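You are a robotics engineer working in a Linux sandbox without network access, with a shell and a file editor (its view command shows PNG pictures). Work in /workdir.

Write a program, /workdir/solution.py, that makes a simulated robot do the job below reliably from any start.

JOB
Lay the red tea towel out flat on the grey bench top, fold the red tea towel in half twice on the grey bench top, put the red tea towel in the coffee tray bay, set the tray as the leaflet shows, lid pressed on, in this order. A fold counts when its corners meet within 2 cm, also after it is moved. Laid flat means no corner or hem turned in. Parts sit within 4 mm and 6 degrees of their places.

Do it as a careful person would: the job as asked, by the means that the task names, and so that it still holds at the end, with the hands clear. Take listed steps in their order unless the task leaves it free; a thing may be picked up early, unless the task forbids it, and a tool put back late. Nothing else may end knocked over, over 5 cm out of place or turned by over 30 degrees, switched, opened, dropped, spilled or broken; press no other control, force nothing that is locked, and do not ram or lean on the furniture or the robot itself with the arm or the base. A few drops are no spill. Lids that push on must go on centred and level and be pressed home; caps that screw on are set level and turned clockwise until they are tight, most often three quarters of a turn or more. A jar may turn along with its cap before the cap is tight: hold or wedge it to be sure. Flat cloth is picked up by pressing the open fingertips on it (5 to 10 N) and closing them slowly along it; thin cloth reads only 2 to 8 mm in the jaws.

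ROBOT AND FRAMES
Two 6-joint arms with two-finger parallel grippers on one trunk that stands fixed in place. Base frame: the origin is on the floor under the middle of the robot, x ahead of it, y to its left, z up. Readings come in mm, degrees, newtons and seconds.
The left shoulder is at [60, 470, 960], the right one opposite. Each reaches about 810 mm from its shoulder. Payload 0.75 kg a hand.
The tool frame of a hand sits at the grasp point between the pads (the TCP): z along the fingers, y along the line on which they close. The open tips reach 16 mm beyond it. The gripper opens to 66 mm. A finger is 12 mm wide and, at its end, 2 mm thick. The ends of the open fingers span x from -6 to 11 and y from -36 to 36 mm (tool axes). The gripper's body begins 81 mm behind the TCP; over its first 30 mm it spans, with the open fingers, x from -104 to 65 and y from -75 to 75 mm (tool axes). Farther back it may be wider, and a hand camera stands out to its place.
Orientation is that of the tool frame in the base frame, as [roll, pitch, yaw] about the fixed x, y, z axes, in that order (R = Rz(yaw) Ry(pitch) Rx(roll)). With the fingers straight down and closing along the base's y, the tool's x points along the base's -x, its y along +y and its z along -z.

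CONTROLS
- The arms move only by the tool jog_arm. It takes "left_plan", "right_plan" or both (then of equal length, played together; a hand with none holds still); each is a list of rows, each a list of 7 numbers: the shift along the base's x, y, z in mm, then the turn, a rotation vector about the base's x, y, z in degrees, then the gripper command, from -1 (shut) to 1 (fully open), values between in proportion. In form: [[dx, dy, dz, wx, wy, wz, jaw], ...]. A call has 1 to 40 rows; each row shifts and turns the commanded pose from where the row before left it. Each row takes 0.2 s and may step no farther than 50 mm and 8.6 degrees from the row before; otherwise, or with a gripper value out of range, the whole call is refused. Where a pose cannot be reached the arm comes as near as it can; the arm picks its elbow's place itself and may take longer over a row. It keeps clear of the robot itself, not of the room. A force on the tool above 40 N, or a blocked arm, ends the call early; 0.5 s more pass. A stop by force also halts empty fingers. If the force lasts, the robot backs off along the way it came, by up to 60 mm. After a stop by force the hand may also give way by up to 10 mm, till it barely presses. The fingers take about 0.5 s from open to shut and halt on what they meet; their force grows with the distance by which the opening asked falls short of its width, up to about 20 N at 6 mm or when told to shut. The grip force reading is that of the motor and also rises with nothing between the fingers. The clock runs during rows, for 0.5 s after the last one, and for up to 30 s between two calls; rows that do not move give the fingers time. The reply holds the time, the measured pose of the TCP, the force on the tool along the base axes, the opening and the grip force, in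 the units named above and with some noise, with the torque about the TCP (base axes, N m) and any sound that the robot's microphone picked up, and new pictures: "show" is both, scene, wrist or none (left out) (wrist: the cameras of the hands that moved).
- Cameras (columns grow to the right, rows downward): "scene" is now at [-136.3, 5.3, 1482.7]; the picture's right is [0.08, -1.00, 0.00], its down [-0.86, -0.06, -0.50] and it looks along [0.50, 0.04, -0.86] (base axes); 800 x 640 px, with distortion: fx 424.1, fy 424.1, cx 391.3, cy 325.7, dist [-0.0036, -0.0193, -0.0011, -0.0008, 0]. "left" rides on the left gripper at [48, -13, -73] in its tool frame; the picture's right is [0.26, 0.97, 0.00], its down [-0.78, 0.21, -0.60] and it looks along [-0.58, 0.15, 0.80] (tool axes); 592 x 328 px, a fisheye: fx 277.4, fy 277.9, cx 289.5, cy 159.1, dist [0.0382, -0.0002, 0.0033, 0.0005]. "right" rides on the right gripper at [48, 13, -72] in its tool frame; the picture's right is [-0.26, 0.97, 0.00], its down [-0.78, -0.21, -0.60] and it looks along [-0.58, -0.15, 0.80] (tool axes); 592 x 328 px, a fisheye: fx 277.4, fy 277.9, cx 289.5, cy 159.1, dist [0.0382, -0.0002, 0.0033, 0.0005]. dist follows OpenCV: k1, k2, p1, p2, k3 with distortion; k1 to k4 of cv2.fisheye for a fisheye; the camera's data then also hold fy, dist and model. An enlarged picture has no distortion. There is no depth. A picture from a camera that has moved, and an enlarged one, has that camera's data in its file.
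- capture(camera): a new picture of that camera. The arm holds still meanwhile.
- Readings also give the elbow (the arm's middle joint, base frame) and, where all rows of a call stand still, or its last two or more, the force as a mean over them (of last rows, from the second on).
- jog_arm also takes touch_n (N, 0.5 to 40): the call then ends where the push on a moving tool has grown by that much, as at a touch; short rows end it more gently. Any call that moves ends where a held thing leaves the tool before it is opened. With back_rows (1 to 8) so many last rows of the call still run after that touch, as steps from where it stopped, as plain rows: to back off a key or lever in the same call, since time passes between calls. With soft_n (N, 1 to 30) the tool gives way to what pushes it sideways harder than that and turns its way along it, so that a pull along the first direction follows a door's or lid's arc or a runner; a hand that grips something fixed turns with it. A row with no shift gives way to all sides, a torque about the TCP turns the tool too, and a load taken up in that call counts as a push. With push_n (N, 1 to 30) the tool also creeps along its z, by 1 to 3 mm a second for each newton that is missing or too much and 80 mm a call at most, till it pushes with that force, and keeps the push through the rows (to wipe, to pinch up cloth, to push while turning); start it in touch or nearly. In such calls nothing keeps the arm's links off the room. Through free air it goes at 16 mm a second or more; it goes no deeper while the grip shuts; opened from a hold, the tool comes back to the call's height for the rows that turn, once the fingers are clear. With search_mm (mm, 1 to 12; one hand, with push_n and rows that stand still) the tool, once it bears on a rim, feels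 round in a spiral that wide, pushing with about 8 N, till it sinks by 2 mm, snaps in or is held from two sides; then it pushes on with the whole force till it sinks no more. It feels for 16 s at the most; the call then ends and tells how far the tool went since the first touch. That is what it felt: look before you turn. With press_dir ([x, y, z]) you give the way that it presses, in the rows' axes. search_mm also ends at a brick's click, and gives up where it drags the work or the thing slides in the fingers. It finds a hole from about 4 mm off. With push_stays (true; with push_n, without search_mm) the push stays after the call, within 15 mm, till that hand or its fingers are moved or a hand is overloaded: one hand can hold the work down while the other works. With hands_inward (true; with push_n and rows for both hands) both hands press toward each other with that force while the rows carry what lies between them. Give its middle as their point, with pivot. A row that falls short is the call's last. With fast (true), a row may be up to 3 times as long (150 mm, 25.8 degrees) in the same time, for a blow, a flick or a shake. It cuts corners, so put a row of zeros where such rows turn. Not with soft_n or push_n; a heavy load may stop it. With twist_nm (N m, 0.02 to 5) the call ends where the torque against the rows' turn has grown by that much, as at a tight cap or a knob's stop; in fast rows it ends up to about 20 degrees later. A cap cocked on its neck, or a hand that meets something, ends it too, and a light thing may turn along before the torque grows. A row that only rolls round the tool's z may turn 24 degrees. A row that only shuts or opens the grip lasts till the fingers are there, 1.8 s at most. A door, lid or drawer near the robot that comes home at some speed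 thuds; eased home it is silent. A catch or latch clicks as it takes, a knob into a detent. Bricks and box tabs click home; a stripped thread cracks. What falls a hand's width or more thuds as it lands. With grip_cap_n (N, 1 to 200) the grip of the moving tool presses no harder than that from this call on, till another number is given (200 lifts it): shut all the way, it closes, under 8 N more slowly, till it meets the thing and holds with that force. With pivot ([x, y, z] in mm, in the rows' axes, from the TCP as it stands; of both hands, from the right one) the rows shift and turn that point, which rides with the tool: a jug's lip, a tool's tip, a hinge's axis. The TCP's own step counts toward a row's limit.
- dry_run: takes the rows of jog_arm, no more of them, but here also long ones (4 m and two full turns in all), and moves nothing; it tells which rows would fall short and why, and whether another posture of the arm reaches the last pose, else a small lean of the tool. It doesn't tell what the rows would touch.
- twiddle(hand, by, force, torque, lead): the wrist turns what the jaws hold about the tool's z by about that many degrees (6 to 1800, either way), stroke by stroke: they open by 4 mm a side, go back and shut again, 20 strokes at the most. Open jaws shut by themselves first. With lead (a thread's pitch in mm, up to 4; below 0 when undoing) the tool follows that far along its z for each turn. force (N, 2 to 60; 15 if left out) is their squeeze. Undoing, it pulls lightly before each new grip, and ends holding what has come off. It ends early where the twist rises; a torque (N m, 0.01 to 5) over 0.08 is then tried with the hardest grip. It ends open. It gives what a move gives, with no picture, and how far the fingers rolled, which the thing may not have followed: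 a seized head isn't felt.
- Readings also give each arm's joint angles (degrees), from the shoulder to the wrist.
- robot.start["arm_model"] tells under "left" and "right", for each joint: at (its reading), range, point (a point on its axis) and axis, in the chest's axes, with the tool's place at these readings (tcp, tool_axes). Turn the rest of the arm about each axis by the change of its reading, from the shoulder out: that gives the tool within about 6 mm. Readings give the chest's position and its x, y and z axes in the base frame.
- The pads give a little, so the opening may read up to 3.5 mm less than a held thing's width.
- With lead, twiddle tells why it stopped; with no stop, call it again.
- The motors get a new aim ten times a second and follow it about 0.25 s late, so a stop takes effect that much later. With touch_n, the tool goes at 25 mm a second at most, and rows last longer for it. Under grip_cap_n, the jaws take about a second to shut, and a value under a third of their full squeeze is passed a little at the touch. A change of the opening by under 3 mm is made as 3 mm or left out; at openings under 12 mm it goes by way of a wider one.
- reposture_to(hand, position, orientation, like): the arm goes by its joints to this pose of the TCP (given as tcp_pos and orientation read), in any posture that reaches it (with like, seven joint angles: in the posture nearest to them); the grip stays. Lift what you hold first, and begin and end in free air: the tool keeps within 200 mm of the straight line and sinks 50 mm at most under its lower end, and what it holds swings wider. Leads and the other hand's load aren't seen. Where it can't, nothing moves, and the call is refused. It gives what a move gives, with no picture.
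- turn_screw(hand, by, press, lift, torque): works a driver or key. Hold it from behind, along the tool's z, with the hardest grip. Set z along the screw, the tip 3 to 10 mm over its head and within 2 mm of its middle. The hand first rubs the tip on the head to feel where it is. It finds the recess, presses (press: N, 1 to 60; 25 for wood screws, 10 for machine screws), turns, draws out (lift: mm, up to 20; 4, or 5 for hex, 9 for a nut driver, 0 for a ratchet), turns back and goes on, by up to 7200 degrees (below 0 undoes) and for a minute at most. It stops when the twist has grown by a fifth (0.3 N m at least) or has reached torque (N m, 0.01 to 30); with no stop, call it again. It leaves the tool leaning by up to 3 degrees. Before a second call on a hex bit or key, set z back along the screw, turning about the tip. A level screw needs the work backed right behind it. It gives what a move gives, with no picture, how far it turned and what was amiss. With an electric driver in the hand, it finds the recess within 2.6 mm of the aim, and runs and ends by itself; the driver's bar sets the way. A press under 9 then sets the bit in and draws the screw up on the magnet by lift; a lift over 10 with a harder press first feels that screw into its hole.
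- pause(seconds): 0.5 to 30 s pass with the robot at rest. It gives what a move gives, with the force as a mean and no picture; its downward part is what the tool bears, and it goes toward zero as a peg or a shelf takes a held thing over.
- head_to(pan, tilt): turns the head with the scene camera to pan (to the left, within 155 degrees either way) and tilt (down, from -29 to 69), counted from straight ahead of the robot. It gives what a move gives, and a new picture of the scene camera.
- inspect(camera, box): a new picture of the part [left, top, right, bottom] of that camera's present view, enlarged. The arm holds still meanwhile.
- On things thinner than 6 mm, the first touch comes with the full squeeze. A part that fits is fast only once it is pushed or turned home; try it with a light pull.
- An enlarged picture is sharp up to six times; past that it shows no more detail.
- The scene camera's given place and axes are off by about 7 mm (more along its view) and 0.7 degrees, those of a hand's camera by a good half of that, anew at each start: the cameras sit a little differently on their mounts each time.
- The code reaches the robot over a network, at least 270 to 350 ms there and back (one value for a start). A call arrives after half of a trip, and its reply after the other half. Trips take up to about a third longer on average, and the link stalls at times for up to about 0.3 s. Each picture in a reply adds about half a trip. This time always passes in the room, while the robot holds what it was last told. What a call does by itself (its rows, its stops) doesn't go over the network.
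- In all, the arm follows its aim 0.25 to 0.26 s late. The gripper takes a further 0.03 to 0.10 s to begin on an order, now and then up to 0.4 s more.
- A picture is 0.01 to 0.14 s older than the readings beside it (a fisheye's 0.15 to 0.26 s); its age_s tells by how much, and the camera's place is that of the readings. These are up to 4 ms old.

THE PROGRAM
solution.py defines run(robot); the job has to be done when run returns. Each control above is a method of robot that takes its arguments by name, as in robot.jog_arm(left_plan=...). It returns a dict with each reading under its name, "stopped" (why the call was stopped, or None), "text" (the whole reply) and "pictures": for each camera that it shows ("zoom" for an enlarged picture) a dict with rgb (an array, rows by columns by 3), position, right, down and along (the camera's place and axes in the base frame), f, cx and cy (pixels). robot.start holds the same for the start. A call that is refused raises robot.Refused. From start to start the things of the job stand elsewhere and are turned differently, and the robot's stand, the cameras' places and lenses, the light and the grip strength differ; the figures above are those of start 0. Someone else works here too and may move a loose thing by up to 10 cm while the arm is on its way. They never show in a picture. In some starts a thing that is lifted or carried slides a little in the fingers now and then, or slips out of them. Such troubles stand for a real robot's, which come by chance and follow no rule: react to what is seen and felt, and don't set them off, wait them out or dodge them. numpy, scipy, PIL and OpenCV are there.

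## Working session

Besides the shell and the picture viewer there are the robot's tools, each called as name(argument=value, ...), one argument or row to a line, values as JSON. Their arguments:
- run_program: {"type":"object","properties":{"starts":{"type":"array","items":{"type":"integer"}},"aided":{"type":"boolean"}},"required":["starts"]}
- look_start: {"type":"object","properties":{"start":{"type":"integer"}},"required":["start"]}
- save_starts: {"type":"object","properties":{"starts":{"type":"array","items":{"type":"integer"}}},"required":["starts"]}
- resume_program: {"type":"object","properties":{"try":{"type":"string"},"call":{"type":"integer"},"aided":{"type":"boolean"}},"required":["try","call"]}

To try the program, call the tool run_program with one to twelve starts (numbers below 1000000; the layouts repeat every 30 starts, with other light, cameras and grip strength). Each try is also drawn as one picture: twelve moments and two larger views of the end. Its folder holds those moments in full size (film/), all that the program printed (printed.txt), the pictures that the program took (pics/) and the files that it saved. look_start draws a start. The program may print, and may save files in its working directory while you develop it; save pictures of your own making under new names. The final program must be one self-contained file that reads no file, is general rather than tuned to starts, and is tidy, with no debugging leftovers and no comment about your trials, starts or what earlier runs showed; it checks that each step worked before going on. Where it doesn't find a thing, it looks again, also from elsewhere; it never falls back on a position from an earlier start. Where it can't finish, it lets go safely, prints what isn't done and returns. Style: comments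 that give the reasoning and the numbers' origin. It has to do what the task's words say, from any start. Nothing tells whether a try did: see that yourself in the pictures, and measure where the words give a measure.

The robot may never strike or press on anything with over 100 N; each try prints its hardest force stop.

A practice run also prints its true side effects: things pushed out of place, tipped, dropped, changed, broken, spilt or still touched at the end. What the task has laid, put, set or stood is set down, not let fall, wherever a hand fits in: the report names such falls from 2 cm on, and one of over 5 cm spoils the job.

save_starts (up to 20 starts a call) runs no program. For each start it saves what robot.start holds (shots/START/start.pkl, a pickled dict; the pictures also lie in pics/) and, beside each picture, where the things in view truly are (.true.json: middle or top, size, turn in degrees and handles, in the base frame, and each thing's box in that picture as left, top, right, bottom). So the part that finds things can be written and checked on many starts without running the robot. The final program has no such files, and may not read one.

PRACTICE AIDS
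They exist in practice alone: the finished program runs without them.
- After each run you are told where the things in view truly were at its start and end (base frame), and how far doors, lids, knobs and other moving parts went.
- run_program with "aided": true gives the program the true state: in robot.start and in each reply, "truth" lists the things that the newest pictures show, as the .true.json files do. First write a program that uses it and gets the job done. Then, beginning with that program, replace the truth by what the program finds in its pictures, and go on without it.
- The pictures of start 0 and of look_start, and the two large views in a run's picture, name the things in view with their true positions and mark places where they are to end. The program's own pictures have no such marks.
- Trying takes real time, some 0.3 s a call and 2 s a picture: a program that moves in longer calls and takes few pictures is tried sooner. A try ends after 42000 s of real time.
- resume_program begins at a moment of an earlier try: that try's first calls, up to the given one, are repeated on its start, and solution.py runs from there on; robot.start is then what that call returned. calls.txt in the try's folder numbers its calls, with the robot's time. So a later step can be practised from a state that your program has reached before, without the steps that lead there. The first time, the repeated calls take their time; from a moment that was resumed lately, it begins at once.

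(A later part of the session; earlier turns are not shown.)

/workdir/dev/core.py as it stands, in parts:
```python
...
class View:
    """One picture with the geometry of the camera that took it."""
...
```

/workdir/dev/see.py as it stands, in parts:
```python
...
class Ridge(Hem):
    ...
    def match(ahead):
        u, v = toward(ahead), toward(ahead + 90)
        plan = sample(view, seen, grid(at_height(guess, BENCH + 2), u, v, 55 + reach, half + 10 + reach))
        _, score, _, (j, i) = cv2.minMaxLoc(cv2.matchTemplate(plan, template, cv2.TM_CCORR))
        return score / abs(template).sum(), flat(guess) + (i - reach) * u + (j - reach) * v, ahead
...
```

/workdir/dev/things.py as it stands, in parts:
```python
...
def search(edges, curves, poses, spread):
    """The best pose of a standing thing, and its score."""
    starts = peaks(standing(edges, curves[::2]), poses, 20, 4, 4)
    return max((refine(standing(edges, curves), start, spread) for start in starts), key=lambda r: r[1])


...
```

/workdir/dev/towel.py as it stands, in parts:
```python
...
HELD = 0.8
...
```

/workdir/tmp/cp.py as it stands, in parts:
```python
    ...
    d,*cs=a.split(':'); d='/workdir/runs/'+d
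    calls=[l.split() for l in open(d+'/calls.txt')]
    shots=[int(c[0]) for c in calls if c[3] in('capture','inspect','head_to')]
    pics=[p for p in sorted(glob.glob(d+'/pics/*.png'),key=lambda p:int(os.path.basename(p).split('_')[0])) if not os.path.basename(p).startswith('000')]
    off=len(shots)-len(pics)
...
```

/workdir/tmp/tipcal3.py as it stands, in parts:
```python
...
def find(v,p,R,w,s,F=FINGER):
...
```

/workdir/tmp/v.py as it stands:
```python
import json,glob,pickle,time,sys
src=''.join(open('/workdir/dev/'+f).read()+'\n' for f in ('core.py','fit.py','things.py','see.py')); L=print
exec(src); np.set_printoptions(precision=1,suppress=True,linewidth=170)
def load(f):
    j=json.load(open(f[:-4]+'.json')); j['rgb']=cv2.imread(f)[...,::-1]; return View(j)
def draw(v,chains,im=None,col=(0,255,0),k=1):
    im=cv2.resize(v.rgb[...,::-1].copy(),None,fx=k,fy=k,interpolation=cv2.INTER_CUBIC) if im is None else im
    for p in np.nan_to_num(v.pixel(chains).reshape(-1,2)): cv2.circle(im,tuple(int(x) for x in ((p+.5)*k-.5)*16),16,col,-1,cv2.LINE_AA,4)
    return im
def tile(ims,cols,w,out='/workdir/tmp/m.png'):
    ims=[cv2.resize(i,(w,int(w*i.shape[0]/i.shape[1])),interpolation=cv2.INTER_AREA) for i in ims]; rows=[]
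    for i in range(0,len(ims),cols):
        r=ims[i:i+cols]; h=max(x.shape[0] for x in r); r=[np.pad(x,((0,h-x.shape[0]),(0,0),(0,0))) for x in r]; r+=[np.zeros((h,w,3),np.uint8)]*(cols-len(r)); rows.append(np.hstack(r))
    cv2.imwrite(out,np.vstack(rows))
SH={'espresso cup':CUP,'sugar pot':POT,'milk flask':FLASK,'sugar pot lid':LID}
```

```bash
cd /workdir; for s in 36 50 57 56; do echo "## $s"; awk '/^FLAT/{p=1} p{print} /FOLD1/{if(p)exit}' runs/163_start$s/log.txt | grep -v "torque grew" | sed -E 's/ +/ /g' | cut -c1-150; done
```

```text
## 36
FLAT 167 349.6
 piece [414.2 -14. ] -1 300 x 395 fill 0.959
 l shift [ 0.4 15. ] [-3. 0.1] level 2.8 z 741
 r shift [-2.2 8.1] [-2.1 3.1] level 2.9 z 740
186 CLOSE
 HOLD l d24 w 1.9 f 17 (6 -2 0)
 HOLD r d24 w 1.9 f 18 (6 -2 15)
190 HELD 1
 end 0.76 [503.2 -22.6] -2 guess off [ 3.3 -21.1]
 aim [-4.2 24.2] [-5.6 11.2]
 lean [-19.1 -9. ] [-25.9 4.6]
198 | l s64 z64 B149 | r s61 z61 B147 T [418. 410. 499. 501.] [71. 63. 1. 1.]
 aim [4.1 1.9] [1. 1.]
 aim [ 1. -1.] [ 1. -0.]
 lean [-21.7 -6.5] [-26.6 4.3]
206 low t=413 471,-191,36 483,184,24 512,195,1 494,-201,1 top 38 open 0.47 GAP 39.0 43.0
 piece [443. -16.6] 84 402 x 159 fill 0.906
212 FOLD1 t=423 490,-212,1 532,156,11 509,192,1 494,-201,1 top 19 open 0.52 GAP 12.0 44.0
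## 50
FLAT 231 435.5
 piece [421. 14.7] -4 294 x 400 fill 0.970
 l shift [16. 8.2] [-1.1 -0.9] level 2.7 z 741
 r shift [18. 0.7] [0.3 5. ] level 9.5 z 739
254 CLOSE
 HOLD l d24 w 1.9 f 12 (5 -0 13)
 HOLD r d24 w 2.4 f 33 (18 0 12)
258 HELD 1
 end 0.77 [466.2 -7.8] -8 guess off [-33.3 -28.6]
 aim [9.9 5.7] [ 18.1 -14.7]
 lean [-20.5 -6.1] [-33. 0.1]
266 | l s63 z63 B154 | r s64 z60 B136 T [390. 405. 490. 460.] [75. 76. 2. 13.]
268 | l s56 z62 B154 T [396. 405. 490. 460.] [75. 76. 2. 13.]
270 | l s51 z63 B154 T [402. 405. 491. 459.] [75. 76. 2. 13.]
272 | l s44 z62 B154 T [409. 406. 491. 459.] [74. 75. 2. 13.]
274 | l s38 z62 B154 T [415. 406. 491. 459.] [74. 75. 2. 13.]
276 | l s33 z62 B154 T [420. 406. 491. 459.] [74. 74. 2. 13.]
278 | l s26 z61 B154 T [427. 406. 492. 459.] [73. 74. 2. 13.]
280 | l s21 z62 B153 T [432. 406. 492. 459.] [74. 74. 2. 13.]
 aim [ -3.8 -12.6] [ 10.4 -12.6]
 aim [ 2.2 -13.4] [ 12.6 -10.9]
 lean [-20.9 -5.4] [-32.9 -0. ]
288 low t=522 495,155,38 464,-227,39 499,-240,2 499,153,8 top 45 open 0.46 GAP 30.0 53.0
 piece [421.9 -46.8] 90 399 x 135 fill 0.961
294 FOLD1 t=532 468,149,6 430,-227,10 500,-240,1 500,150,9 top 24 open 0.45 GAP 32.0 72.0
## 57
FLAT 157 312.0
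 piece [431. 0.4] 0 298 x 396 fill 0.982
 l shift [-1.1 -4. ] [-0. -1.] level 2.8 z 742
 r shift [-2.9 -3. ] [ 1.1 -2. ] level 1.1 z 742
178 CLOSE
 STOP 180 stopped in row 5 (left hand): the held thing left the tool; the commanded pose is now the measured o
 HOLD l d24 w 0.0 f 0 (14 -32 -17)
 HOLD r d24 w 2.0 f 11 (2 1 11)
 l shift [-5.1 -3.8] [-3. 0.1] level 3.2 z 742
193 CLOSE
 HOLD l d28 w 2.2 f 16 (8 -1 -1)
196 HELD 1
 end 0.72 [505.8 1.6] 2 guess off [5.8 6.2]
 aim [ 0.2 -8. ] [-1.9 -3.1]
 lean [-23.8 -6.3] [-18.5 8.4]
204 | l s59 z63 B146 | r s60 z63 B147 T [506. 505. 424. 417.] [ 1. 2. 71. 63.]
 aim [-0.1 3. ] [-0.1 2. ]
 aim [-0. 1.] [ 0. -1.]
 lean [-21.8 -7.3] [-21.5 6.5]
212 low t=398 501,189,1 511,-197,2 488,-181,32 470,180,26 top 33 open 0.45 GAP 41.0 41.0
 piece [443. -0.7] 92 399 x 130 fill 0.966
218 FOLD1 t=408 501,189,1 511,-196,2 454,-196,6 454,187,4 top 19 open 0.46 GAP 47.0 57.0
## 56
FLAT 169 322.7
 piece [431.8 17.6] 0 298 x 396 fill 0.980
 l shift [ 4.1 -13. ] [-3. -4.] level 4.1 z 741
 r shift [ 3.8 -15.8] [-3. -0.2] level 3.2 z 740
188 CLOSE
 HOLD l d24 w 1.6 f 26 (21 -11 -2)
 HOLD r d24 w 2.6 f 8 (8 -2 -6)
192 HELD 1
 end 0.80 [487.6 -7.3] -4 guess off [-12.4 -5.1]
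 aim [ 3.2 -11.3] [ -1.3 -19. ]
 lean [-20.8 -6.7] [-29. 3.1]
200 | l s61 z62 B144 | r s63 z57 B149 T [399. 395. 485. 493.] [67. 52. 5. 2.]
 aim [0.1 1. ] [ 5.9 -1.4]
 aim [-1.1 -0.9] [0. 0.]
 lean [-19. -7.9] [-30.8 1.2]
208 low t=390 471,179,31 447,-208,20 478,-219,5 506,172,2 top 36 open 0.47 GAP 36.0 46.0
 piece [428.2 -6. ] 90 399 x 149 fill 0.953
214 FOLD1 t=400 504,178,1 500,-214,4 478,-219,2 506,172,1 top 19 open 0.50 GAP 6.0 23.0
```

```bash
cd /workdir && cat tmp/lz.py; ls runs/163_start57/pics | sed -n '60,130p' | tr '\n' ' '; ls runs/163_start57
```

```text
# lz.py cols kind RUN_start:idx,idx ... whole pictures by (negative) index among that kind
exec(open('/workdir/tmp/v.py').read())
ims=[]; cols=int(sys.argv[1]); w=min(1280//cols,500)
for a in sys.argv[2:]:
    d,s,ps=a.split(':')
    F=sorted(glob.glob('/workdir/runs/%s/pics/*_%s*.png'%(d.replace('s','_start') if 's' in d else d+'_*',s)),key=lambda f:int(f.split('/')[-1].split('_')[0]))
    for p in ps.split(','):
        if not -len(F)<=int(p)<len(F): continue
        f=F[int(p)]; im=cv2.imread(f)
        if s in 'lr': im=im[:,90:500]
        im=cv2.resize(im,(w,int(w*.8)),interpolation=cv2.INTER_AREA)
        im=(255*(im/255.)**.8).astype(np.uint8); cv2.putText(im,d+' '+f.split('/')[-1][:-4],(3,14),0,.45,(0,255,255),1); ims.append(im)
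tile(ims,cols,w)
094_left.png 096_left.json 096_left.png 101_left.json 101_left.png 106_zoom.json 106_zoom.png 110_scene.json 110_scene.png 111_zoom.json 111_zoom.png 117_right.json 117_right.png 118_right.json 118_right.png 124_right.json 124_right.png 132_right.json 132_right.png 135_zoom.json 135_zoom.png 140_zoom.json 140_zoom.png 146_scene.json 146_scene.png 147_zoom.json 147_zoom.png 149_left.json 149_left.png 150_left.json 150_left.png 151_right.json 151_right.png 152_right.json 152_right.png 163_left.json 163_left.png 166_right.json 166_right.png 171_left.json 171_left.png 173_right.json 173_right.png 176_zoom.json 176_zoom.png 181_zoom.json 181_zoom.png 186_scene.json 186_scene.png 187_zoom.json 187_zoom.png 189_left.json 189_left.png 190_left.json 190_left.png 191_right.json 191_right.png 192_right.json 192_right.png 202_left.json 202_left.png 206_right.json 206_right.png 213_left.json 213_left.png 214_right.json 214_right.png 216_left.json 216_left.png 217_left.json 217_left.png calls.txt
dbg008.png
dbg010_392.jpg
dbg011_395.jpg
dbg012_397.jpg
dbg013_404.jpg
dbg014_408.jpg
dbg015_427.jpg
dbg016_429.jpg
dbg017_432.jpg
dbg018_434.jpg
dbg019_442.jpg
dbg020_445.jpg
dbg021_479.jpg
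dbg022_517.jpg
dbg023_521.jpg
dbg024_524.jpg
dbg025_526.jpg
dbg026_529.jpg
dbg027_533.jpg
dbg028_544.jpg
dbg029_546.jpg
dbg030_549.jpg
dbg031_552.jpg
dbg032_559.jpg
dbg033_563.jpg
dbg034_581.jpg
dbg035_583.jpg
dbg036_586.jpg
dbg037_588.jpg
dbg038_595.jpg
dbg039_598.jpg
dbg040_615.jpg
dbg041_617.jpg
dbg042_620.jpg
dbg043_622.jpg
dbg044_630.jpg
dbg045_633.jpg
dbg046_650.jpg
dbg047_652.jpg
dbg048_655.jpg
dbg049_657.jpg
dbg050_664.jpg
dbg051_667.jpg
dbg052_686.jpg
dbg053_688.jpg
dbg054_691.jpg
dbg055_693.jpg
dbg056_700.jpg
dbg057_703.jpg
dbg058_722.jpg
film
film.png
log.txt
pics
printed.txt
snap001_strip.pkl
snap002_strip.pkl
snap003_slewed.pkl
snap004_slewed.pkl
snap005_far.pkl
snap006_packet.pkl
snap007_shoved.pkl
snap009_bay.pkl
solution.py
```

```bash
cd /workdir && cat tmp/v.py | head -30; sed -n '190,222p' runs/163_start57/calls.txt | cut -c1-110; cat > tmp/lc.py <<'E'
# lc.py cols RUNsS:call,call ... the picture taken by that call number (or the last one before it)
exec(open('/workdir/tmp/v.py').read())
import re
ims=[]; cols=int(sys.argv[1]); w=min(1500//cols,600)
for a in sys.argv[2:]:
    d,ps=a.split(':'); D=glob.glob('/workdir/runs/'+(d.replace('s','_start') if 's' in d else d+'_*'))[0]
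    F=sorted(glob.glob(D+'/pics/*.png'),key=lambda f:int(f.split('/')[-1].split('_')[0])); F=[f for f in F if not f.split('/')[-1].startswith('000')]
    C=[int(l.split()[0].strip(':.')) for l in open(D+'/calls.txt') if re.search('capture|inspect|head_to',l)]
    C=C[-len(F):]
    for p in ps.split(','):
        k=max(i for i,c in enumerate(C) if c<=int(p)); f=F[k]; im=cv2.imread(f)
        if im.shape[1]==592: im=im[:,90:500]
        im=cv2.resize(im,(w,int(w*.8)),interpolation=cv2.INTER_AREA)
        im=(255*(im/255.)**.8).astype(np.uint8); cv2.putText(im,'%s c%d %s'%(d,C[k],f.split('/')[-1][:-4]),(3,14),0,.45,(0,255,255),1); ims.append(im)
tile(ims,cols,w)
E
python3 tmp/lc.py 4 163s57:198,204,212,218 163s50:260,266,288,294 163s36:192,198,206,212
```

```text
import json,glob,pickle,time,sys
src=''.join(open('/workdir/dev/'+f).read()+'\n' for f in ('core.py','fit.py','things.py','see.py')); L=print
exec(src); np.set_printoptions(precision=1,suppress=True,linewidth=170)
def load(f):
    j=json.load(open(f[:-4]+'.json')); j['rgb']=cv2.imread(f)[...,::-1]; return View(j)
def draw(v,chains,im=None,col=(0,255,0),k=1):
    im=cv2.resize(v.rgb[...,::-1].copy(),None,fx=k,fy=k,interpolation=cv2.INTER_CUBIC) if im is None else im
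    for p in np.nan_to_num(v.pixel(chains).reshape(-1,2)): cv2.circle(im,tuple(int(x) for x in ((p+.5)*k-.5)*16),16,col,-1,cv2.LINE_AA,4)
    return im
def tile(ims,cols,w,out='/workdir/tmp/m.png'):
    ims=[cv2.resize(i,(w,int(w*i.shape[0]/i.shape[1])),interpolation=cv2.INTER_AREA) for i in ims]; rows=[]
    for i in range(0,len(ims),cols):
        r=ims[i:i+cols]; h=max(x.shape[0] for x in r); r=[np.pad(x,((0,h-x.shape[0]),(0,0),(0,0))) for x in r]; r+=[np.zeros((h,w,3),np.uint8)]*(cols-len(r)); rows.append(np.hstack(r))
    cv2.imwrite(out,np.vstack(rows))
SH={'espresso cup':CUP,'sugar pot':POT,'milk flask':FLASK,'sugar pot lid':LID}
190 368.9 s capture
191 370.4 s jog_arm
192 371.6 s jog_arm
193 372.8 s jog_arm
194 377.1 s jog_arm
195 379.1 s jog_arm
196 379.5 s capture
197 383.3 s jog_arm
198 383.6 s inspect
199 386.4 s jog_arm
200 388.4 s jog_arm
201 388.7 s capture
202 389.2 s capture
203 391.0 s jog_arm
204 391.4 s inspect
205 393.4 s jog_arm
206 393.8 s capture
207 394.3 s capture
208 395.9 s jog_arm
209 396.3 s capture
210 396.8 s capture
211 398.4 s jog_arm
212 398.7 s inspect
213 400.1 s jog_arm
214 401.4 s pause
215 403.3 s jog_arm
216 407.9 s jog_arm
217 408.3 s capture
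218 408.8 s inspect
219 409.3 s inspect
220 409.8 s inspect
221 415.2 s jog_arm
222 416.8 s jog_arm
```

View /workdir/tmp/m.png

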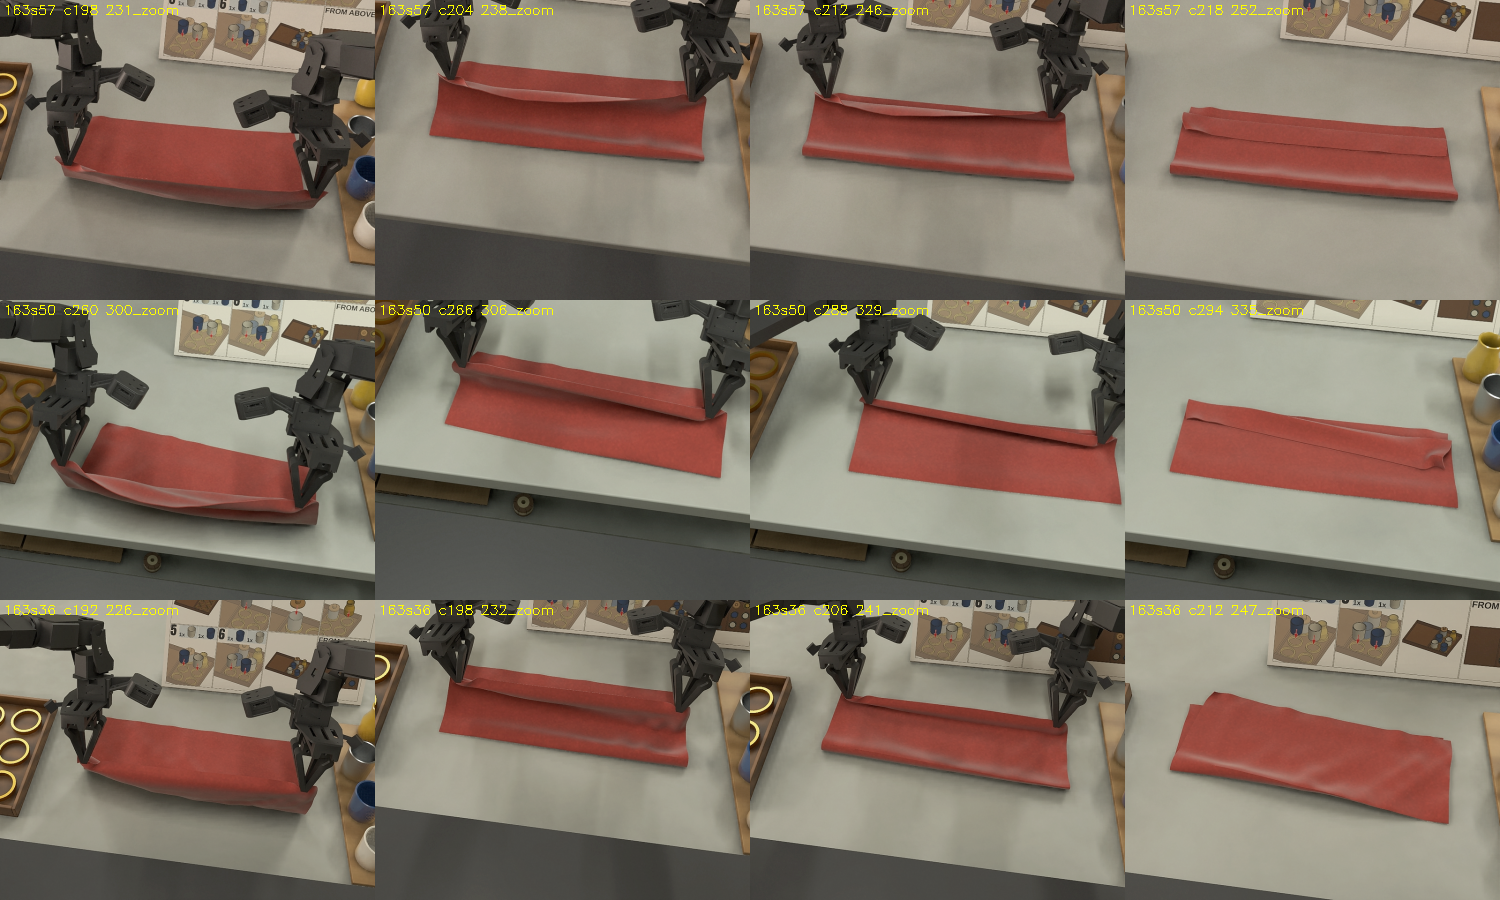

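```bash
cd /workdir && cat > tmp/holds.py <<'E'
import glob,re,sys
for run in sys.argv[1:]:
  for d in sorted(glob.glob('runs/%s_*'%run)):
    Ls=open(d+'/log.txt').read().split('\n'); H=[]; lv={}
    for i,l in enumerate(Ls):
        m=re.match(r'\s+([lr]) shift .*level (\S+) z (\d+)',l)
        if m: lv[m[1]]=m[2]
        m=re.match(r'\s+HOLD ([lr]) d(\d+) w (\S+) f (\S+) ?(.*)',l)
        if m: H.append('%s%s lv%s w%s %s'%(m[1],m[2],lv[m[1]],m[3],m[5] if float(m[3])>.3 else ''))
        if re.search('DIAGONAL|LONG HEM|HELD [K23]|UNDONE',l): H=[]
        if 'HELD 1' in l or 'NEAR HEM' in l:
            r=[x for x in Ls[i:] if re.search('FOLD1|UNDONE|sides short',x)][:1]
            r=re.sub(r'\s+',' ',r[0]) if r else ''
            print(d[5:].replace('_start','s'),l.split()[0],' | '.join(H),'=>',r[r.find('GAP'):] if 'GAP' in r else re.sub(r'\.\d','',r[12:48]).split('bl')[0]); H=[]
E
python3 tmp/holds.py 151 163
```

```text
151s32 166 l24 lv2.6 w1.6 (19 0 -5) | r24 lv4.4 w2.0 (20 -1 10) =>  [-4 3 10. 0] 
151s32 202 l24 lv3.1 w2.0 (21 3 12) | r24 lv4.8 w2.0 (27 -2 19) => GAP 5.0 5.0
151s32 408 l24 lv2.5 w2.0 (18 4 5) | r24 lv4.5 w0.0  | r28 lv4.7 w0.4 (14 -1 14) =>  [-4 6. -1 3] 
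151s32 443 l24 lv2.8 w1.6 (12 3 5) | r24 lv4.9 w1.6 (19 0 12) => GAP 5.0 7.0
151s34 169 l24 lv3.0 w1.6 (12 0 12) | r24 lv3.2 w1.6 (18 5 10) =>  [ 0 -3 -5 3] 
151s34 207 l24 lv3.1 w1.8 (12 -1 19) | r24 lv3.4 w1.9 (17 4 16) => GAP 72.0 78.0
151s34 555 l24 lv3.4 w1.9 (13 1 -1) | r24 lv4.3 w0.0  | r28 lv4.0 w1.6 (19 -1 -14) =>  [0 8. 2 5. ] 
151s34 593 l24 lv2.8 w1.6 (18 1 7) | r24 lv3.0 w1.8 (24 20 10) =>  [-2 1 4 1] 
151s34 633 l24 lv3.3 w1.8 (20 -3 0) | r24 lv3.6 w1.5 (30 1 19) => GAP 70.0 80.0
151s35 180 l24 lv2.5 w1.9 (13 -0 -2) | r24 lv1.5 w0.0  | r28 lv1.4 w1.8 (17 -2 18) =>  [-6. -1 4 -0] 
151s35 215 l24 lv2.2 w2.0 (15 1 18) | r24 lv1.8 w1.8 (15 -0 6) => GAP 8.0 12.0
151s35 449 l24 lv1.7 w2.3 (14 -1 -3) | r24 lv1.7 w1.6 (20 -1 7) =>  [-2 -4 8 2] 
151s35 499 l24 lv2.3 w0.0  | r24 lv1.9 w2.6 (6 -2 1) | l28 lv2.0 w2.2 (5 2 12) =>  [27 -3 44 36] 
151s35 537 l24 lv1.8 w1.8 (34 -1 -4) | r24 lv1.9 w1.9 (1 0 15) =>  [-6 6 -2 16] 
151s35 575 l24 lv2.4 w1.7 (19 1 17) | r24 lv1.7 w2.8 (10 -1 2) => he towel does not lie flat
151s37 141 l24 lv3.5 w1.9 (14 -7 23) | r24 lv1.7 w1.4 (14 0 22) =>  [ 1 2 1 -1] 
151s37 193 l24 lv3.3 w1.2 (10 -10 25) | r24 lv2.1 w0.0  | r28 lv1.9 w2.0 (3 -3 10) => GAP 10.0 14.0
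151s39 173 l24 lv1.0 w1.3 (8 1 -9) | r24 lv3.8 w0.0  | r28 lv4.3 w2.3 (7 -7 3) =>  [-2 8. 6 -6] 
151s39 222 l24 lv2.1 w2.4 (7 -3 -3) | r24 lv2.1 w0.0  | r28 lv2.2 w2.9 (-3 -2 18) => GAP 50.0 67.0
151s39 427 l24 lv1.9 w1.8 (0 -3 13) | r24 lv2.6 w1.6 (15 -9 -3) =>  [-6 6. 2 7] 
151s39 477 l24 lv1.7 w0.0  | r24 lv2.0 w2.0 (1 -3 23) | l28 lv1.5 w2.3 (1 -3 11) => GAP 71.0 82.0
151s40 153 l24 lv2.4 w0.0  | r24 lv3.3 w2.3 (19 -20 -16) | l28 lv2.1 w1.8 (16 -1 18) =>  [132 23 43 38] 
151s40 309 l24 lv1.7 w1.8 (6 -14 10) | r24 lv2.5 w1.4 (17 9 -11) =>  [-5 3 -1 -9] 
151s40 345 l24 lv2.1 w1.6 (15 -6 -8) | r24 lv2.5 w2.5 (14 2 -1) => GAP 30.0 60.0
151s42 234 l24 lv1.7 w1.7 (18 -5 17) | r24 lv5.7 w1.7 (39 -5 24) =>  [ 1 3. -3. -0] 
151s42 272 l24 lv1.2 w1.4 (18 -9 0) | r24 lv5.4 w1.7 (31 5 20) => GAP 4.0 9.0
151s44 269 l24 lv0.7 w0.0  | r24 lv3.8 w1.8 (15 2 12) | l28 lv0.6 w2.8 (14 -1 -1) =>  [-0 -0 34 36] 
151s44 305 l24 lv1.4 w1.8 (4 -1 12) | r24 lv3.7 w2.4 (27 -5 16) =>  [-2 6 2 2] 
151s44 342 l24 lv1.0 w2.1 (18 -10 6) | r24 lv4.0 w2.4 (10 0 2) => GAP 9.0 14.0
151s44 718 l24 lv0.5 w0.0  | r24 lv4.2 w1.8 (21 0 -1) | l28 lv0.5 w1.8 (16 0 -2) =>  [-4 9 1 -3] 
151s44 755 l24 lv1.8 w2.1 (-8 -3 17) | r24 lv3.8 w1.8 (25 5 3) =>  [-4 1 -1 13] 
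151s44 790 l24 lv1.2 w1.8 (15 -2 3) | r24 lv3.6 w2.4 (6 -1 6) =>  [-6 5 1 -6] 
151s44 826 l24 lv1.5 w2.1 (-8 -3 17) | r24 lv3.6 w1.8 (24 0 2) => he towel does not lie flat
151s45 196 l24 lv2.2 w2.0 (18 1 2) | r24 lv2.6 w2.0 (9 -2 0) =>  [-5 -1 -3 55] 
151s45 236 l24 lv3.2 w1.0 (11 -1 13) | r24 lv1.7 w3.1 (-5 -0 -1) =>  [ 7 7 36 40] 
151s45 285 l24 lv3.2 w1.4 (8 -1 14) | r24 lv1.7 w0.0  | r28 lv2.1 w2.7 (23 -8 18) =>  [-2. 4 7 0] 
151s45 321 l24 lv2.7 w2.0 (7 1 24) | r24 lv2.1 w2.0 (18 -3 17) => GAP 3.0 9.0
151s45 508 l24 lv3.3 w2.0 (1 -1 16) | r24 lv1.7 w1.7 (13 1 7) =>  [-4 -1 0 -0] 
151s45 544 l24 lv2.6 w1.7 (17 -0 10) | r24 lv2.4 w1.4 (10 -1 -1) => GAP 7.0 26.0
151s46 160 l24 lv0.6 w0.0  | r24 lv3.3 w0.0  | l28 lv0.7 w2.5 (2 0 18) | r28 lv3.1 w3.0 (8 -0 13) =>  [ 2 2 -6 -4] 
151s46 198 l24 lv1.8 w2.0 (0 -2 11) | r24 lv3.0 w2.5 (19 -4 11) =>  [ 71 32 69 178] 
151s46 382 l24 lv1.1 w2.0 (13 -2 9) | r24 lv3.3 w2.0 (7 -0 3) =>  [40 -0 47 16] 
151s46 418 l24 lv1.6 w1.8 (11 -2 2) | r24 lv2.9 w3.0 (17 -1 1) =>  [-4 -0. 9 10] 
151s46 454 l24 lv1.6 w2.2 (11 -5 17) | r24 lv2.9 w2.5 (5 -0 2) =>  [-4 1. 9. -5] 
151s46 492 l24 lv1.6 w2.2 (-0 -2 3) | r24 lv3.2 w1.5 (24 -6 -14) => he towel does not lie flat
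151s47 141 l24 lv2.3 w1.6 (15 -3 -12) | r24 lv0.5 w2.0 (-1 -1 0) => GAP 19.0 24.0
163s35 266 l24 lv2.3 w2.2 (11 -0 -1) | r24 lv1.7 w1.9 (16 -1 3) => GAP 7.0 16.0
163s36 154 l24 lv3.0 w1.9 (15 -2 6) | r24 lv2.4 w1.9 (16 -1 6) =>  [-3 13 -4 0] 
163s36 190 l24 lv2.8 w1.9 (6 -2 0) | r24 lv2.9 w1.9 (6 -2 15) => GAP 12.0 44.0
163s37 296 l24 lv0.8 w1.9 (23 -8 21) | r24 lv2.9 w2.0 (20 -7 11) =>  [ 0 5 3 -0] 
163s37 331 l24 lv2.9 w1.9 (28 -4 13) | r24 lv1.8 w1.7 (13 -4 -4) => GAP 11.0 21.0
163s43 151 l24 lv3.3 w1.7 (23 1 1) | r24 lv2.8 w0.0  | r28 lv2.6 w1.7 (11 -4 16) =>  [-2. 8 -0 -5] 
163s49 240 l24 lv2.7 w1.9 (11 2 3) | r24 lv4.9 w2.4 (46 -7 4) =>  [ 1 2 -1 -2] 
163s49 278 l24 lv3.1 w2.1 (19 -0 -1) | r24 lv5.3 w1.9 (29 -4 5) => GAP 5.0 19.0
163s50 218 l24 lv2.9 w2.2 (6 -1 -1) | r24 lv4.0 w0.0  | r28 lv3.5 w1.6 (20 1 -11) =>  [ 0 5 6 -0. ] 
163s50 258 l24 lv2.7 w1.9 (5 -0 13) | r24 lv9.5 w2.4 (18 0 12) => GAP 32.0 72.0
163s51 239 l24 lv1.6 w1.5 (6 1 14) | r24 lv3.3 w0.0  | r28 lv3.0 w2.2 (21 4 13) => GAP 43.0 51.0
163s51 514 l24 lv2.0 w1.9 (18 2 16) | r24 lv3.1 w1.9 (11 2 15) =>  [-5. -2 -3 0] 
163s51 550 l24 lv1.3 w2.2 (-0 2 -3) | r24 lv3.1 w1.9 (25 -12 1) => GAP 14.0 22.0
163s53 155 l24 lv2.5 w0.0  | r24 lv3.0 w2.0 (6 -1 18) | l28 lv2.1 w1.9 (13 2 16) =>  [-6 -1 -0 1] 
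163s53 194 l24 lv2.0 w1.8 (16 1 6) | r24 lv2.5 w1.9 (20 1 7) => GAP 5.0 9.0
163s54 299 l24 lv2.0 w0.0  | r24 lv1.2 w1.6 (8 0 10) | l28 lv1.8 w1.9 (17 0 17) =>  [-2 -0 -5 8] 
163s54 347 l24 lv2.3 w1.6 (17 -3 17) | r24 lv0.7 w0.0  | r28 lv0.7 w1.9 (19 2 19) => GAP 4.0 7.0
163s55 182 l24 lv3.0 w1.6 (10 5 14) | r24 lv4.6 w1.2 (26 -9 -1) =>  [ 2 -0 6 -0] 
163s55 217 l24 lv3.5 w1.6 (22 4 19) | r24 lv4.8 w1.2 (27 2 11) => GAP 2.0 7.0
163s56 192 l24 lv4.1 w1.6 (21 -11 -2) | r24 lv3.2 w2.6 (8 -2 -6) => GAP 6.0 23.0
163s57 144 l24 lv3.0 w1.1 (15 -10 -7) | r24 lv1.1 w0.7 (8 2 12) =>  [-6 1 4 -2] 
163s57 196 l24 lv2.8 w0.0  | r24 lv1.1 w2.0 (2 1 11) | l28 lv3.2 w2.2 (8 -1 -1) => GAP 47.0 57.0
```

```bash
cd /workdir && python3 tmp/lc.py 5 163s57:177,180,182,192,196 163s36:184,185,189,190 163s50:258 163s55:211,212,216,217 163s50:257
```

```text
(no output)
```

View /workdir/tmp/m.png

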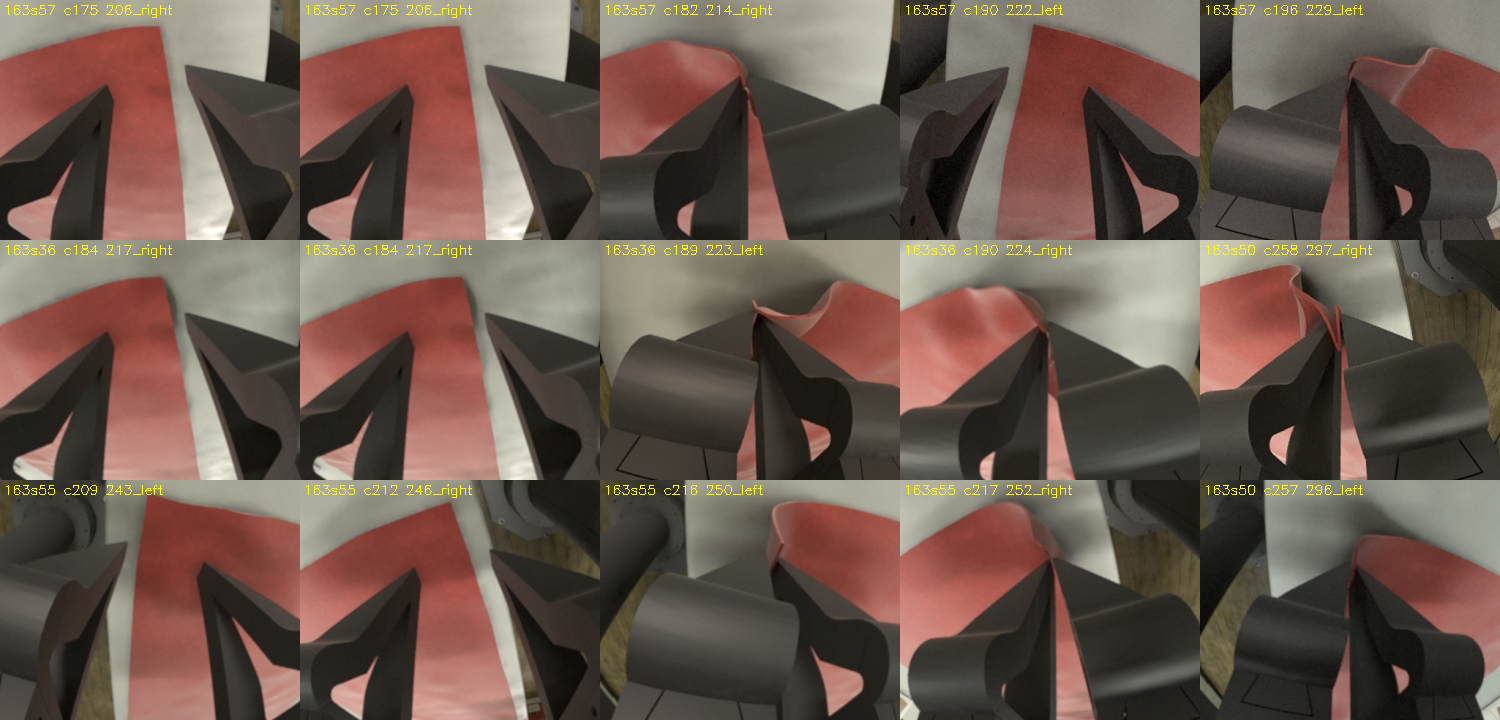

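```bash
cd /workdir && awk '/^def first_fold/{p=1} p{print} /return Piece/{if(p)exit}' dev/fold_136.py; awk '/^def let_down/{p=1} p{print} /park/{if(p)exit}' dev/fold_136.py; for r in 136 151 163; do for d in runs/${r}_*; do awk -v d=${d##*/} '/HELD 1/{n=0;f=""} / \| [lr] s.*B[0-9]+.* T /{ if(n==0) f=$0; l=$0; n++} /FOLD1/{sub(/ T .*/,"",f); sub(/ T .*/,"",l); g=$0; sub(/.*top/,"top",g); print d,f,"..",l,g}' $d/log.txt; done; done | sed -E 's/ +/ /g; s/_start/s/; s/ z[0-9]+//g; s/open [0-9.]+//' | cut -c1-140
```

```text
def first_fold(bot, site, sheet):
    """Turn the near long hem over onto the far one. Lifting it also draws the far one within reach."""
    flat_piece = Piece(sheet, 0)
    ahead, u = flat_piece.ahead, flat_piece.u
    pair, hems = take_near_hem(bot, sheet); L(_n[0],'HELD 1')
    start = flat(bot.left.tips + bot.right.tips) / 2
    foot = vec(max(285, site.edge + 25), start[1], BENCH)
    pair.go((at_height(start, BENCH + 50), ahead, 0), (foot + 5 * u + 85 * UP, ahead, -10), (foot + 135 * UP, ahead, -21),
            (foot + 20 * u + 122 * UP, ahead, -28), step=12)
    corners, ahead = far_corners(bot, hems, foot + 215 * u, ahead, LENGTH)
    mapped = copy.deepcopy(list(corners.values()))
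    pair.go((foot + 65 * u + 100 * UP, ahead, -35), step=12)
    come_down(bot, pair, corners, ahead, -35, [(85, 75), (62, 60)], 35)
    roll_crease(bot, corners, dict(zip(corners, mapped)), ahead, WIDTH / 2)
    come_down(bot, pair, corners, ahead, -35, [(19, 60), (10, 42), (2, 25)]); bot.zoom(at_height(foot+130*u,740),270); pf(bot,'low')
    let_down(bot, hems)
    return Piece(site.towel(), ahead + 90)
def let_down(bot, arms):
    bot.move({arm: [(arm.p, None)] for arm in arms}, width=34)
    bot.call("pause", seconds=0.5)
    bot.move({arm: [(arm.p - 50 * arm.R[:, 2], None)] for arm in arms}, step=12)
    park(bot, *arms)
136s1 207 | l s60 B164 | r s61 B165 .. 217 | l s30 B145 | r s31 B145 top 11  GAP 4.0 5.0
136s11 267 | l s63 B167 | r s60 B164 .. 271 | l s50 B147 | r s48 B143 top 14  GAP 5.0 15.0
136s13 253 | l s62 B135 | r s62 B155 .. 267 | r s22 B156 top 18  GAP 7.0 17.0
136s3 178 | l s61 B161 | r s59 B163 .. 182 | l s51 B149 | r s47 B150 top 18  GAP 12.0 19.0
136s4 595 | l s63 B168 | r s61 B166 .. 599 | l s51 B149 | r s49 B147 top 16  GAP 12.0 16.0
136s6 211 | l s60 B162 | r s63 B165 .. 221 | l s31 B147 top 15  GAP 6.0 8.0
136s7 360 | l s62 B153 | r s59 B168 .. 366 | r s41 B155 top 33  GAP 11.0 31.0
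136s8 166 | l s63 B167 | r s63 B167 .. 178 | l s32 B146 | r s32 B144 top 13  GAP 4.0 9.0
151s32 210 | l s60 B166 | r s61 B167 .. 218 | l s35 B146 top 12  GAP 5.0 5.0
151s32 451 | l s59 B162 | r s60 B167 .. 459 | r s36 B147 top 10  GAP 5.0 7.0
151s34 215 | l s62 B150 | r s61 B146 .. 215 | l s62 B150 | r s61 B146 top 27  GAP 72.0 78.0
151s34 641 | l s60 B151 | r s61 B141 .. 641 | l s60 B151 | r s61 B141 top 16  GAP 70.0 80.0
151s35 223 | l s61 B165 | r s60 B168 .. 231 | r s37 B155 top 17  GAP 8.0 12.0
151s37 201 | l s62 B163 | r s60 B166 .. 207 | l s42 B140 top 13  GAP 10.0 14.0
151s39 230 | l s64 B131 | r s63 B137 .. 230 | l s64 B131 | r s63 B137 top 21  GAP 50.0 67.0
151s39 485 | l s61 B149 | r s63 B148 .. 485 | l s61 B149 | r s63 B148 top 16  GAP 71.0 82.0
151s40 353 | l s61 B151 | r s60 B150 .. 353 | l s61 B151 | r s60 B150 top 40  GAP 30.0 60.0
151s42 280 | l s62 B167 | r s60 B160 .. 292 | l s26 B147 top 12  GAP 4.0 9.0
151s44 350 | l s62 B165 | r s61 B152 .. 358 | l s37 B145 top 13  GAP 9.0 14.0
151s45 329 | l s62 B162 | r s61 B163 .. 333 | l s51 B142 | r s50 B144 top 12  GAP 3.0 9.0
151s45 552 | l s64 B169 | r s63 B152 .. 560 | l s39 B149 top 14  GAP 7.0 26.0
151s47 149 | l s60 B168 | r s63 B160 .. 153 | l s49 B148 | r s52 B150 top 17  GAP 19.0 24.0
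163s35 274 | l s62 B158 | r s64 B168 .. 282 | r s39 B154 top 13  GAP 7.0 16.0
163s36 198 | l s64 B149 | r s61 B147 .. 198 | l s64 B149 | r s61 B147 top 19  GAP 12.0 44.0
163s37 339 | l s61 B163 | r s60 B168 .. 347 | l s36 B142 top 17  GAP 11.0 21.0
163s49 286 | l s62 B165 | r s62 B168 .. 288 | l s56 B145 | r s55 B148 top 15  GAP 5.0 19.0
163s50 266 | l s63 B154 | r s64 B136 .. 280 | l s21 B153 top 24  GAP 32.0 72.0
163s51 247 | l s60 B145 | r s61 B149 .. 247 | l s60 B145 | r s61 B149 top 32  GAP 43.0 51.0
163s51 558 | l s61 B149 | r s62 B167 .. 562 | r s50 B153 top 21  GAP 14.0 22.0
163s53 202 | l s62 B160 | r s62 B165 .. 214 | r s27 B150 top 18  GAP 5.0 9.0
163s54 355 | l s59 B165 | r s59 B168 .. 361 | l s41 B143 | r s40 B148 top 12  GAP 4.0 7.0
163s55 225 | l s59 B165 | r s59 B166 .. 231 | l s40 B144 | r s42 B146 top 10  GAP 2.0 7.0
163s56 200 | l s61 B144 | r s63 B149 .. 200 | l s61 B144 | r s63 B149 top 19  GAP 6.0 23.0
163s57 204 | l s59 B146 | r s60 B147 .. 204 | l s59 B146 | r s60 B147 top 19  GAP 47.0 57.0
```

```bash
cd /workdir
for s in 35 37 53 54 55; do echo "## $s"; grep -E "HELD 3|held t|down t| in t|BAYED|HOLD l d3[48]" runs/163_start$s/log.txt | sed -E 's/ +/ /g; s/open [0-9.]+//; s/t=[0-9]+//' | cut -c1-110; done; python3 - <<'E'
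import pickle,glob
exec(open('/workdir/tmp/v.py').read())
ims=[]
for s in (35,53,55,54):
    for tag in ('packet','shoved','bay'):
        f=sorted(glob.glob('/workdir/runs/163_start%d/snap*_%s.pkl'%(s,tag)))[-1]
        d,C,p=pickle.load(open(f,'rb')); v=View.__new__(View); v.__dict__=d
        ims.append(v.rgb[...,::-1].copy())
tile([ims[i] for i in (0,3,6,9,1,4,7,10,2,5,8,11)],4,380)
E
```

```text
## 35
 STOP 135 stopped in row 4 (left hand): the held thing left the tool; the commanded pose is now the measured o
 STOP 213 stopped in row 6 (left hand): the held thing left the tool; the commanded pose is now the measured o
 HOLD l d34 w 5.0 f 7
392 HELD 3
393 held  462,-33,1 469,-28,11 468,-34,12 458,-29,12 top 36  GAP 6.0 11.0 13.0
395 down  444,141,1 456,154,9 456,148,9 442,149,13 top 84  GAP 6.0 15.0 19.0
397 down  449,290,12 464,308,26 466,302,26 453,300,28 top 80  GAP 6.0 13.0 27.0
399 in  483,419,11 478,444,15 484,442,15 475,430,20 top 51  GAP 6.0 15.0 26.0
405 BAYED  483,419,11 478,444,15 484,442,14 475,429,20 top 28  GAP 6.0 16.0 26.0 bay [-101. -97.] [117. 77.]
## 37
 STOP 387 stopped in row 5 (left hand): the held thing left the tool; the commanded pose is now the measured o
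 HOLD l d34 w 3.6 f 33
471 HELD 3
472 held  485,-69,5 482,-72,1 466,-64,1 481,-66,7 top 36  GAP 5.0 6.0 20.0
474 down  492,107,6 487,101,1 470,106,1 486,111,7 top 85  GAP 7.0 9.0 23.0
476 down  486,265,21 479,257,18 463,260,16 481,270,23 top 85  GAP 7.0 11.0 24.0
478 in  494,388,22 494,377,28 481,373,35 486,387,24 top 59  GAP 8.0 13.0 24.0
484 BAYED  494,387,22 494,376,28 481,373,35 487,387,24 top 47  GAP 7.0 13.0 23.0 bay [-114. -90.] [86. 68.]
## 53
 STOP 138 stopped in row 5 (left hand): the held thing left the tool; the commanded pose is now the measured o
 HOLD l d34 w 4.0 f 9
325 HELD 3
326 held  474,-62,1 461,-48,6 468,-63,5 464,-65,1 top 42  GAP 6.0 7.0 20.0
328 down  475,165,1 462,187,7 469,172,4 465,164,1 top 87  GAP 9.0 10.0 26.0
330 down  482,314,7 471,337,19 478,324,19 477,314,7 top 88  GAP 5.0 15.0 28.0
332 in  509,422,7 483,430,12 498,428,12 507,419,8 top 65  GAP 4.0 13.0 28.0
338 BAYED  509,422,7 483,430,12 498,428,12 507,419,8 top 35  GAP 4.0 13.0 28.0 bay [-122. -92.] [93. 86.]
## 54
 STOP 105 stopped in row 4 (left hand): the held thing left the tool; the commanded pose is now the measured o
 STOP 285 stopped in row 6 (left hand): the held thing left the tool; the commanded pose is now the measured o
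 STOP 333 stopped in row 5 (right hand): the held thing left the tool; the commanded pose is now the measured 
 HOLD l d34 w 3.5 f 29
470 HELD 3
471 held  499,47,1 451,105,19 508,50,3 500,50,3 top 51  GAP 4.0 8.0 81.0
473 down  442,217,1 440,231,6 452,220,3 444,219,3 top 87  GAP 3.0 8.0 17.0
475 down  441,375,15 441,392,22 452,380,20 443,377,18 top 88  GAP 4.0 10.0 18.0
477 in  467,482,21 456,490,18 471,491,18 469,485,21 top 55  GAP 4.0 7.0 15.0
483 BAYED  468,482,20 456,490,18 471,491,18 469,485,20 top 39  GAP 3.0 7.0 15.0 bay [-122. -96.] [100. 77.]
## 55
 HOLD l d34 w 2.4 f 21
344 HELD 3
345 held  491,28,2 500,28,5 499,31,7 488,31,1 top 37  GAP 4.0 4.0 13.0
347 down  516,198,2 524,199,5 522,201,7 512,200,1 top 80  GAP 3.0 5.0 13.0
349 down  534,355,19 545,356,22 543,358,23 533,355,17 top 83  GAP 2.0 3.0 13.0
351 in  573,472,9 578,481,11 575,481,13 572,470,7 top 45  GAP 3.0 4.0 13.0
357 BAYED  573,472,9 578,481,11 574,481,13 572,470,7 top 29  GAP 3.0 4.0 13.0 bay [-111. -95.] [98. 74.]
```

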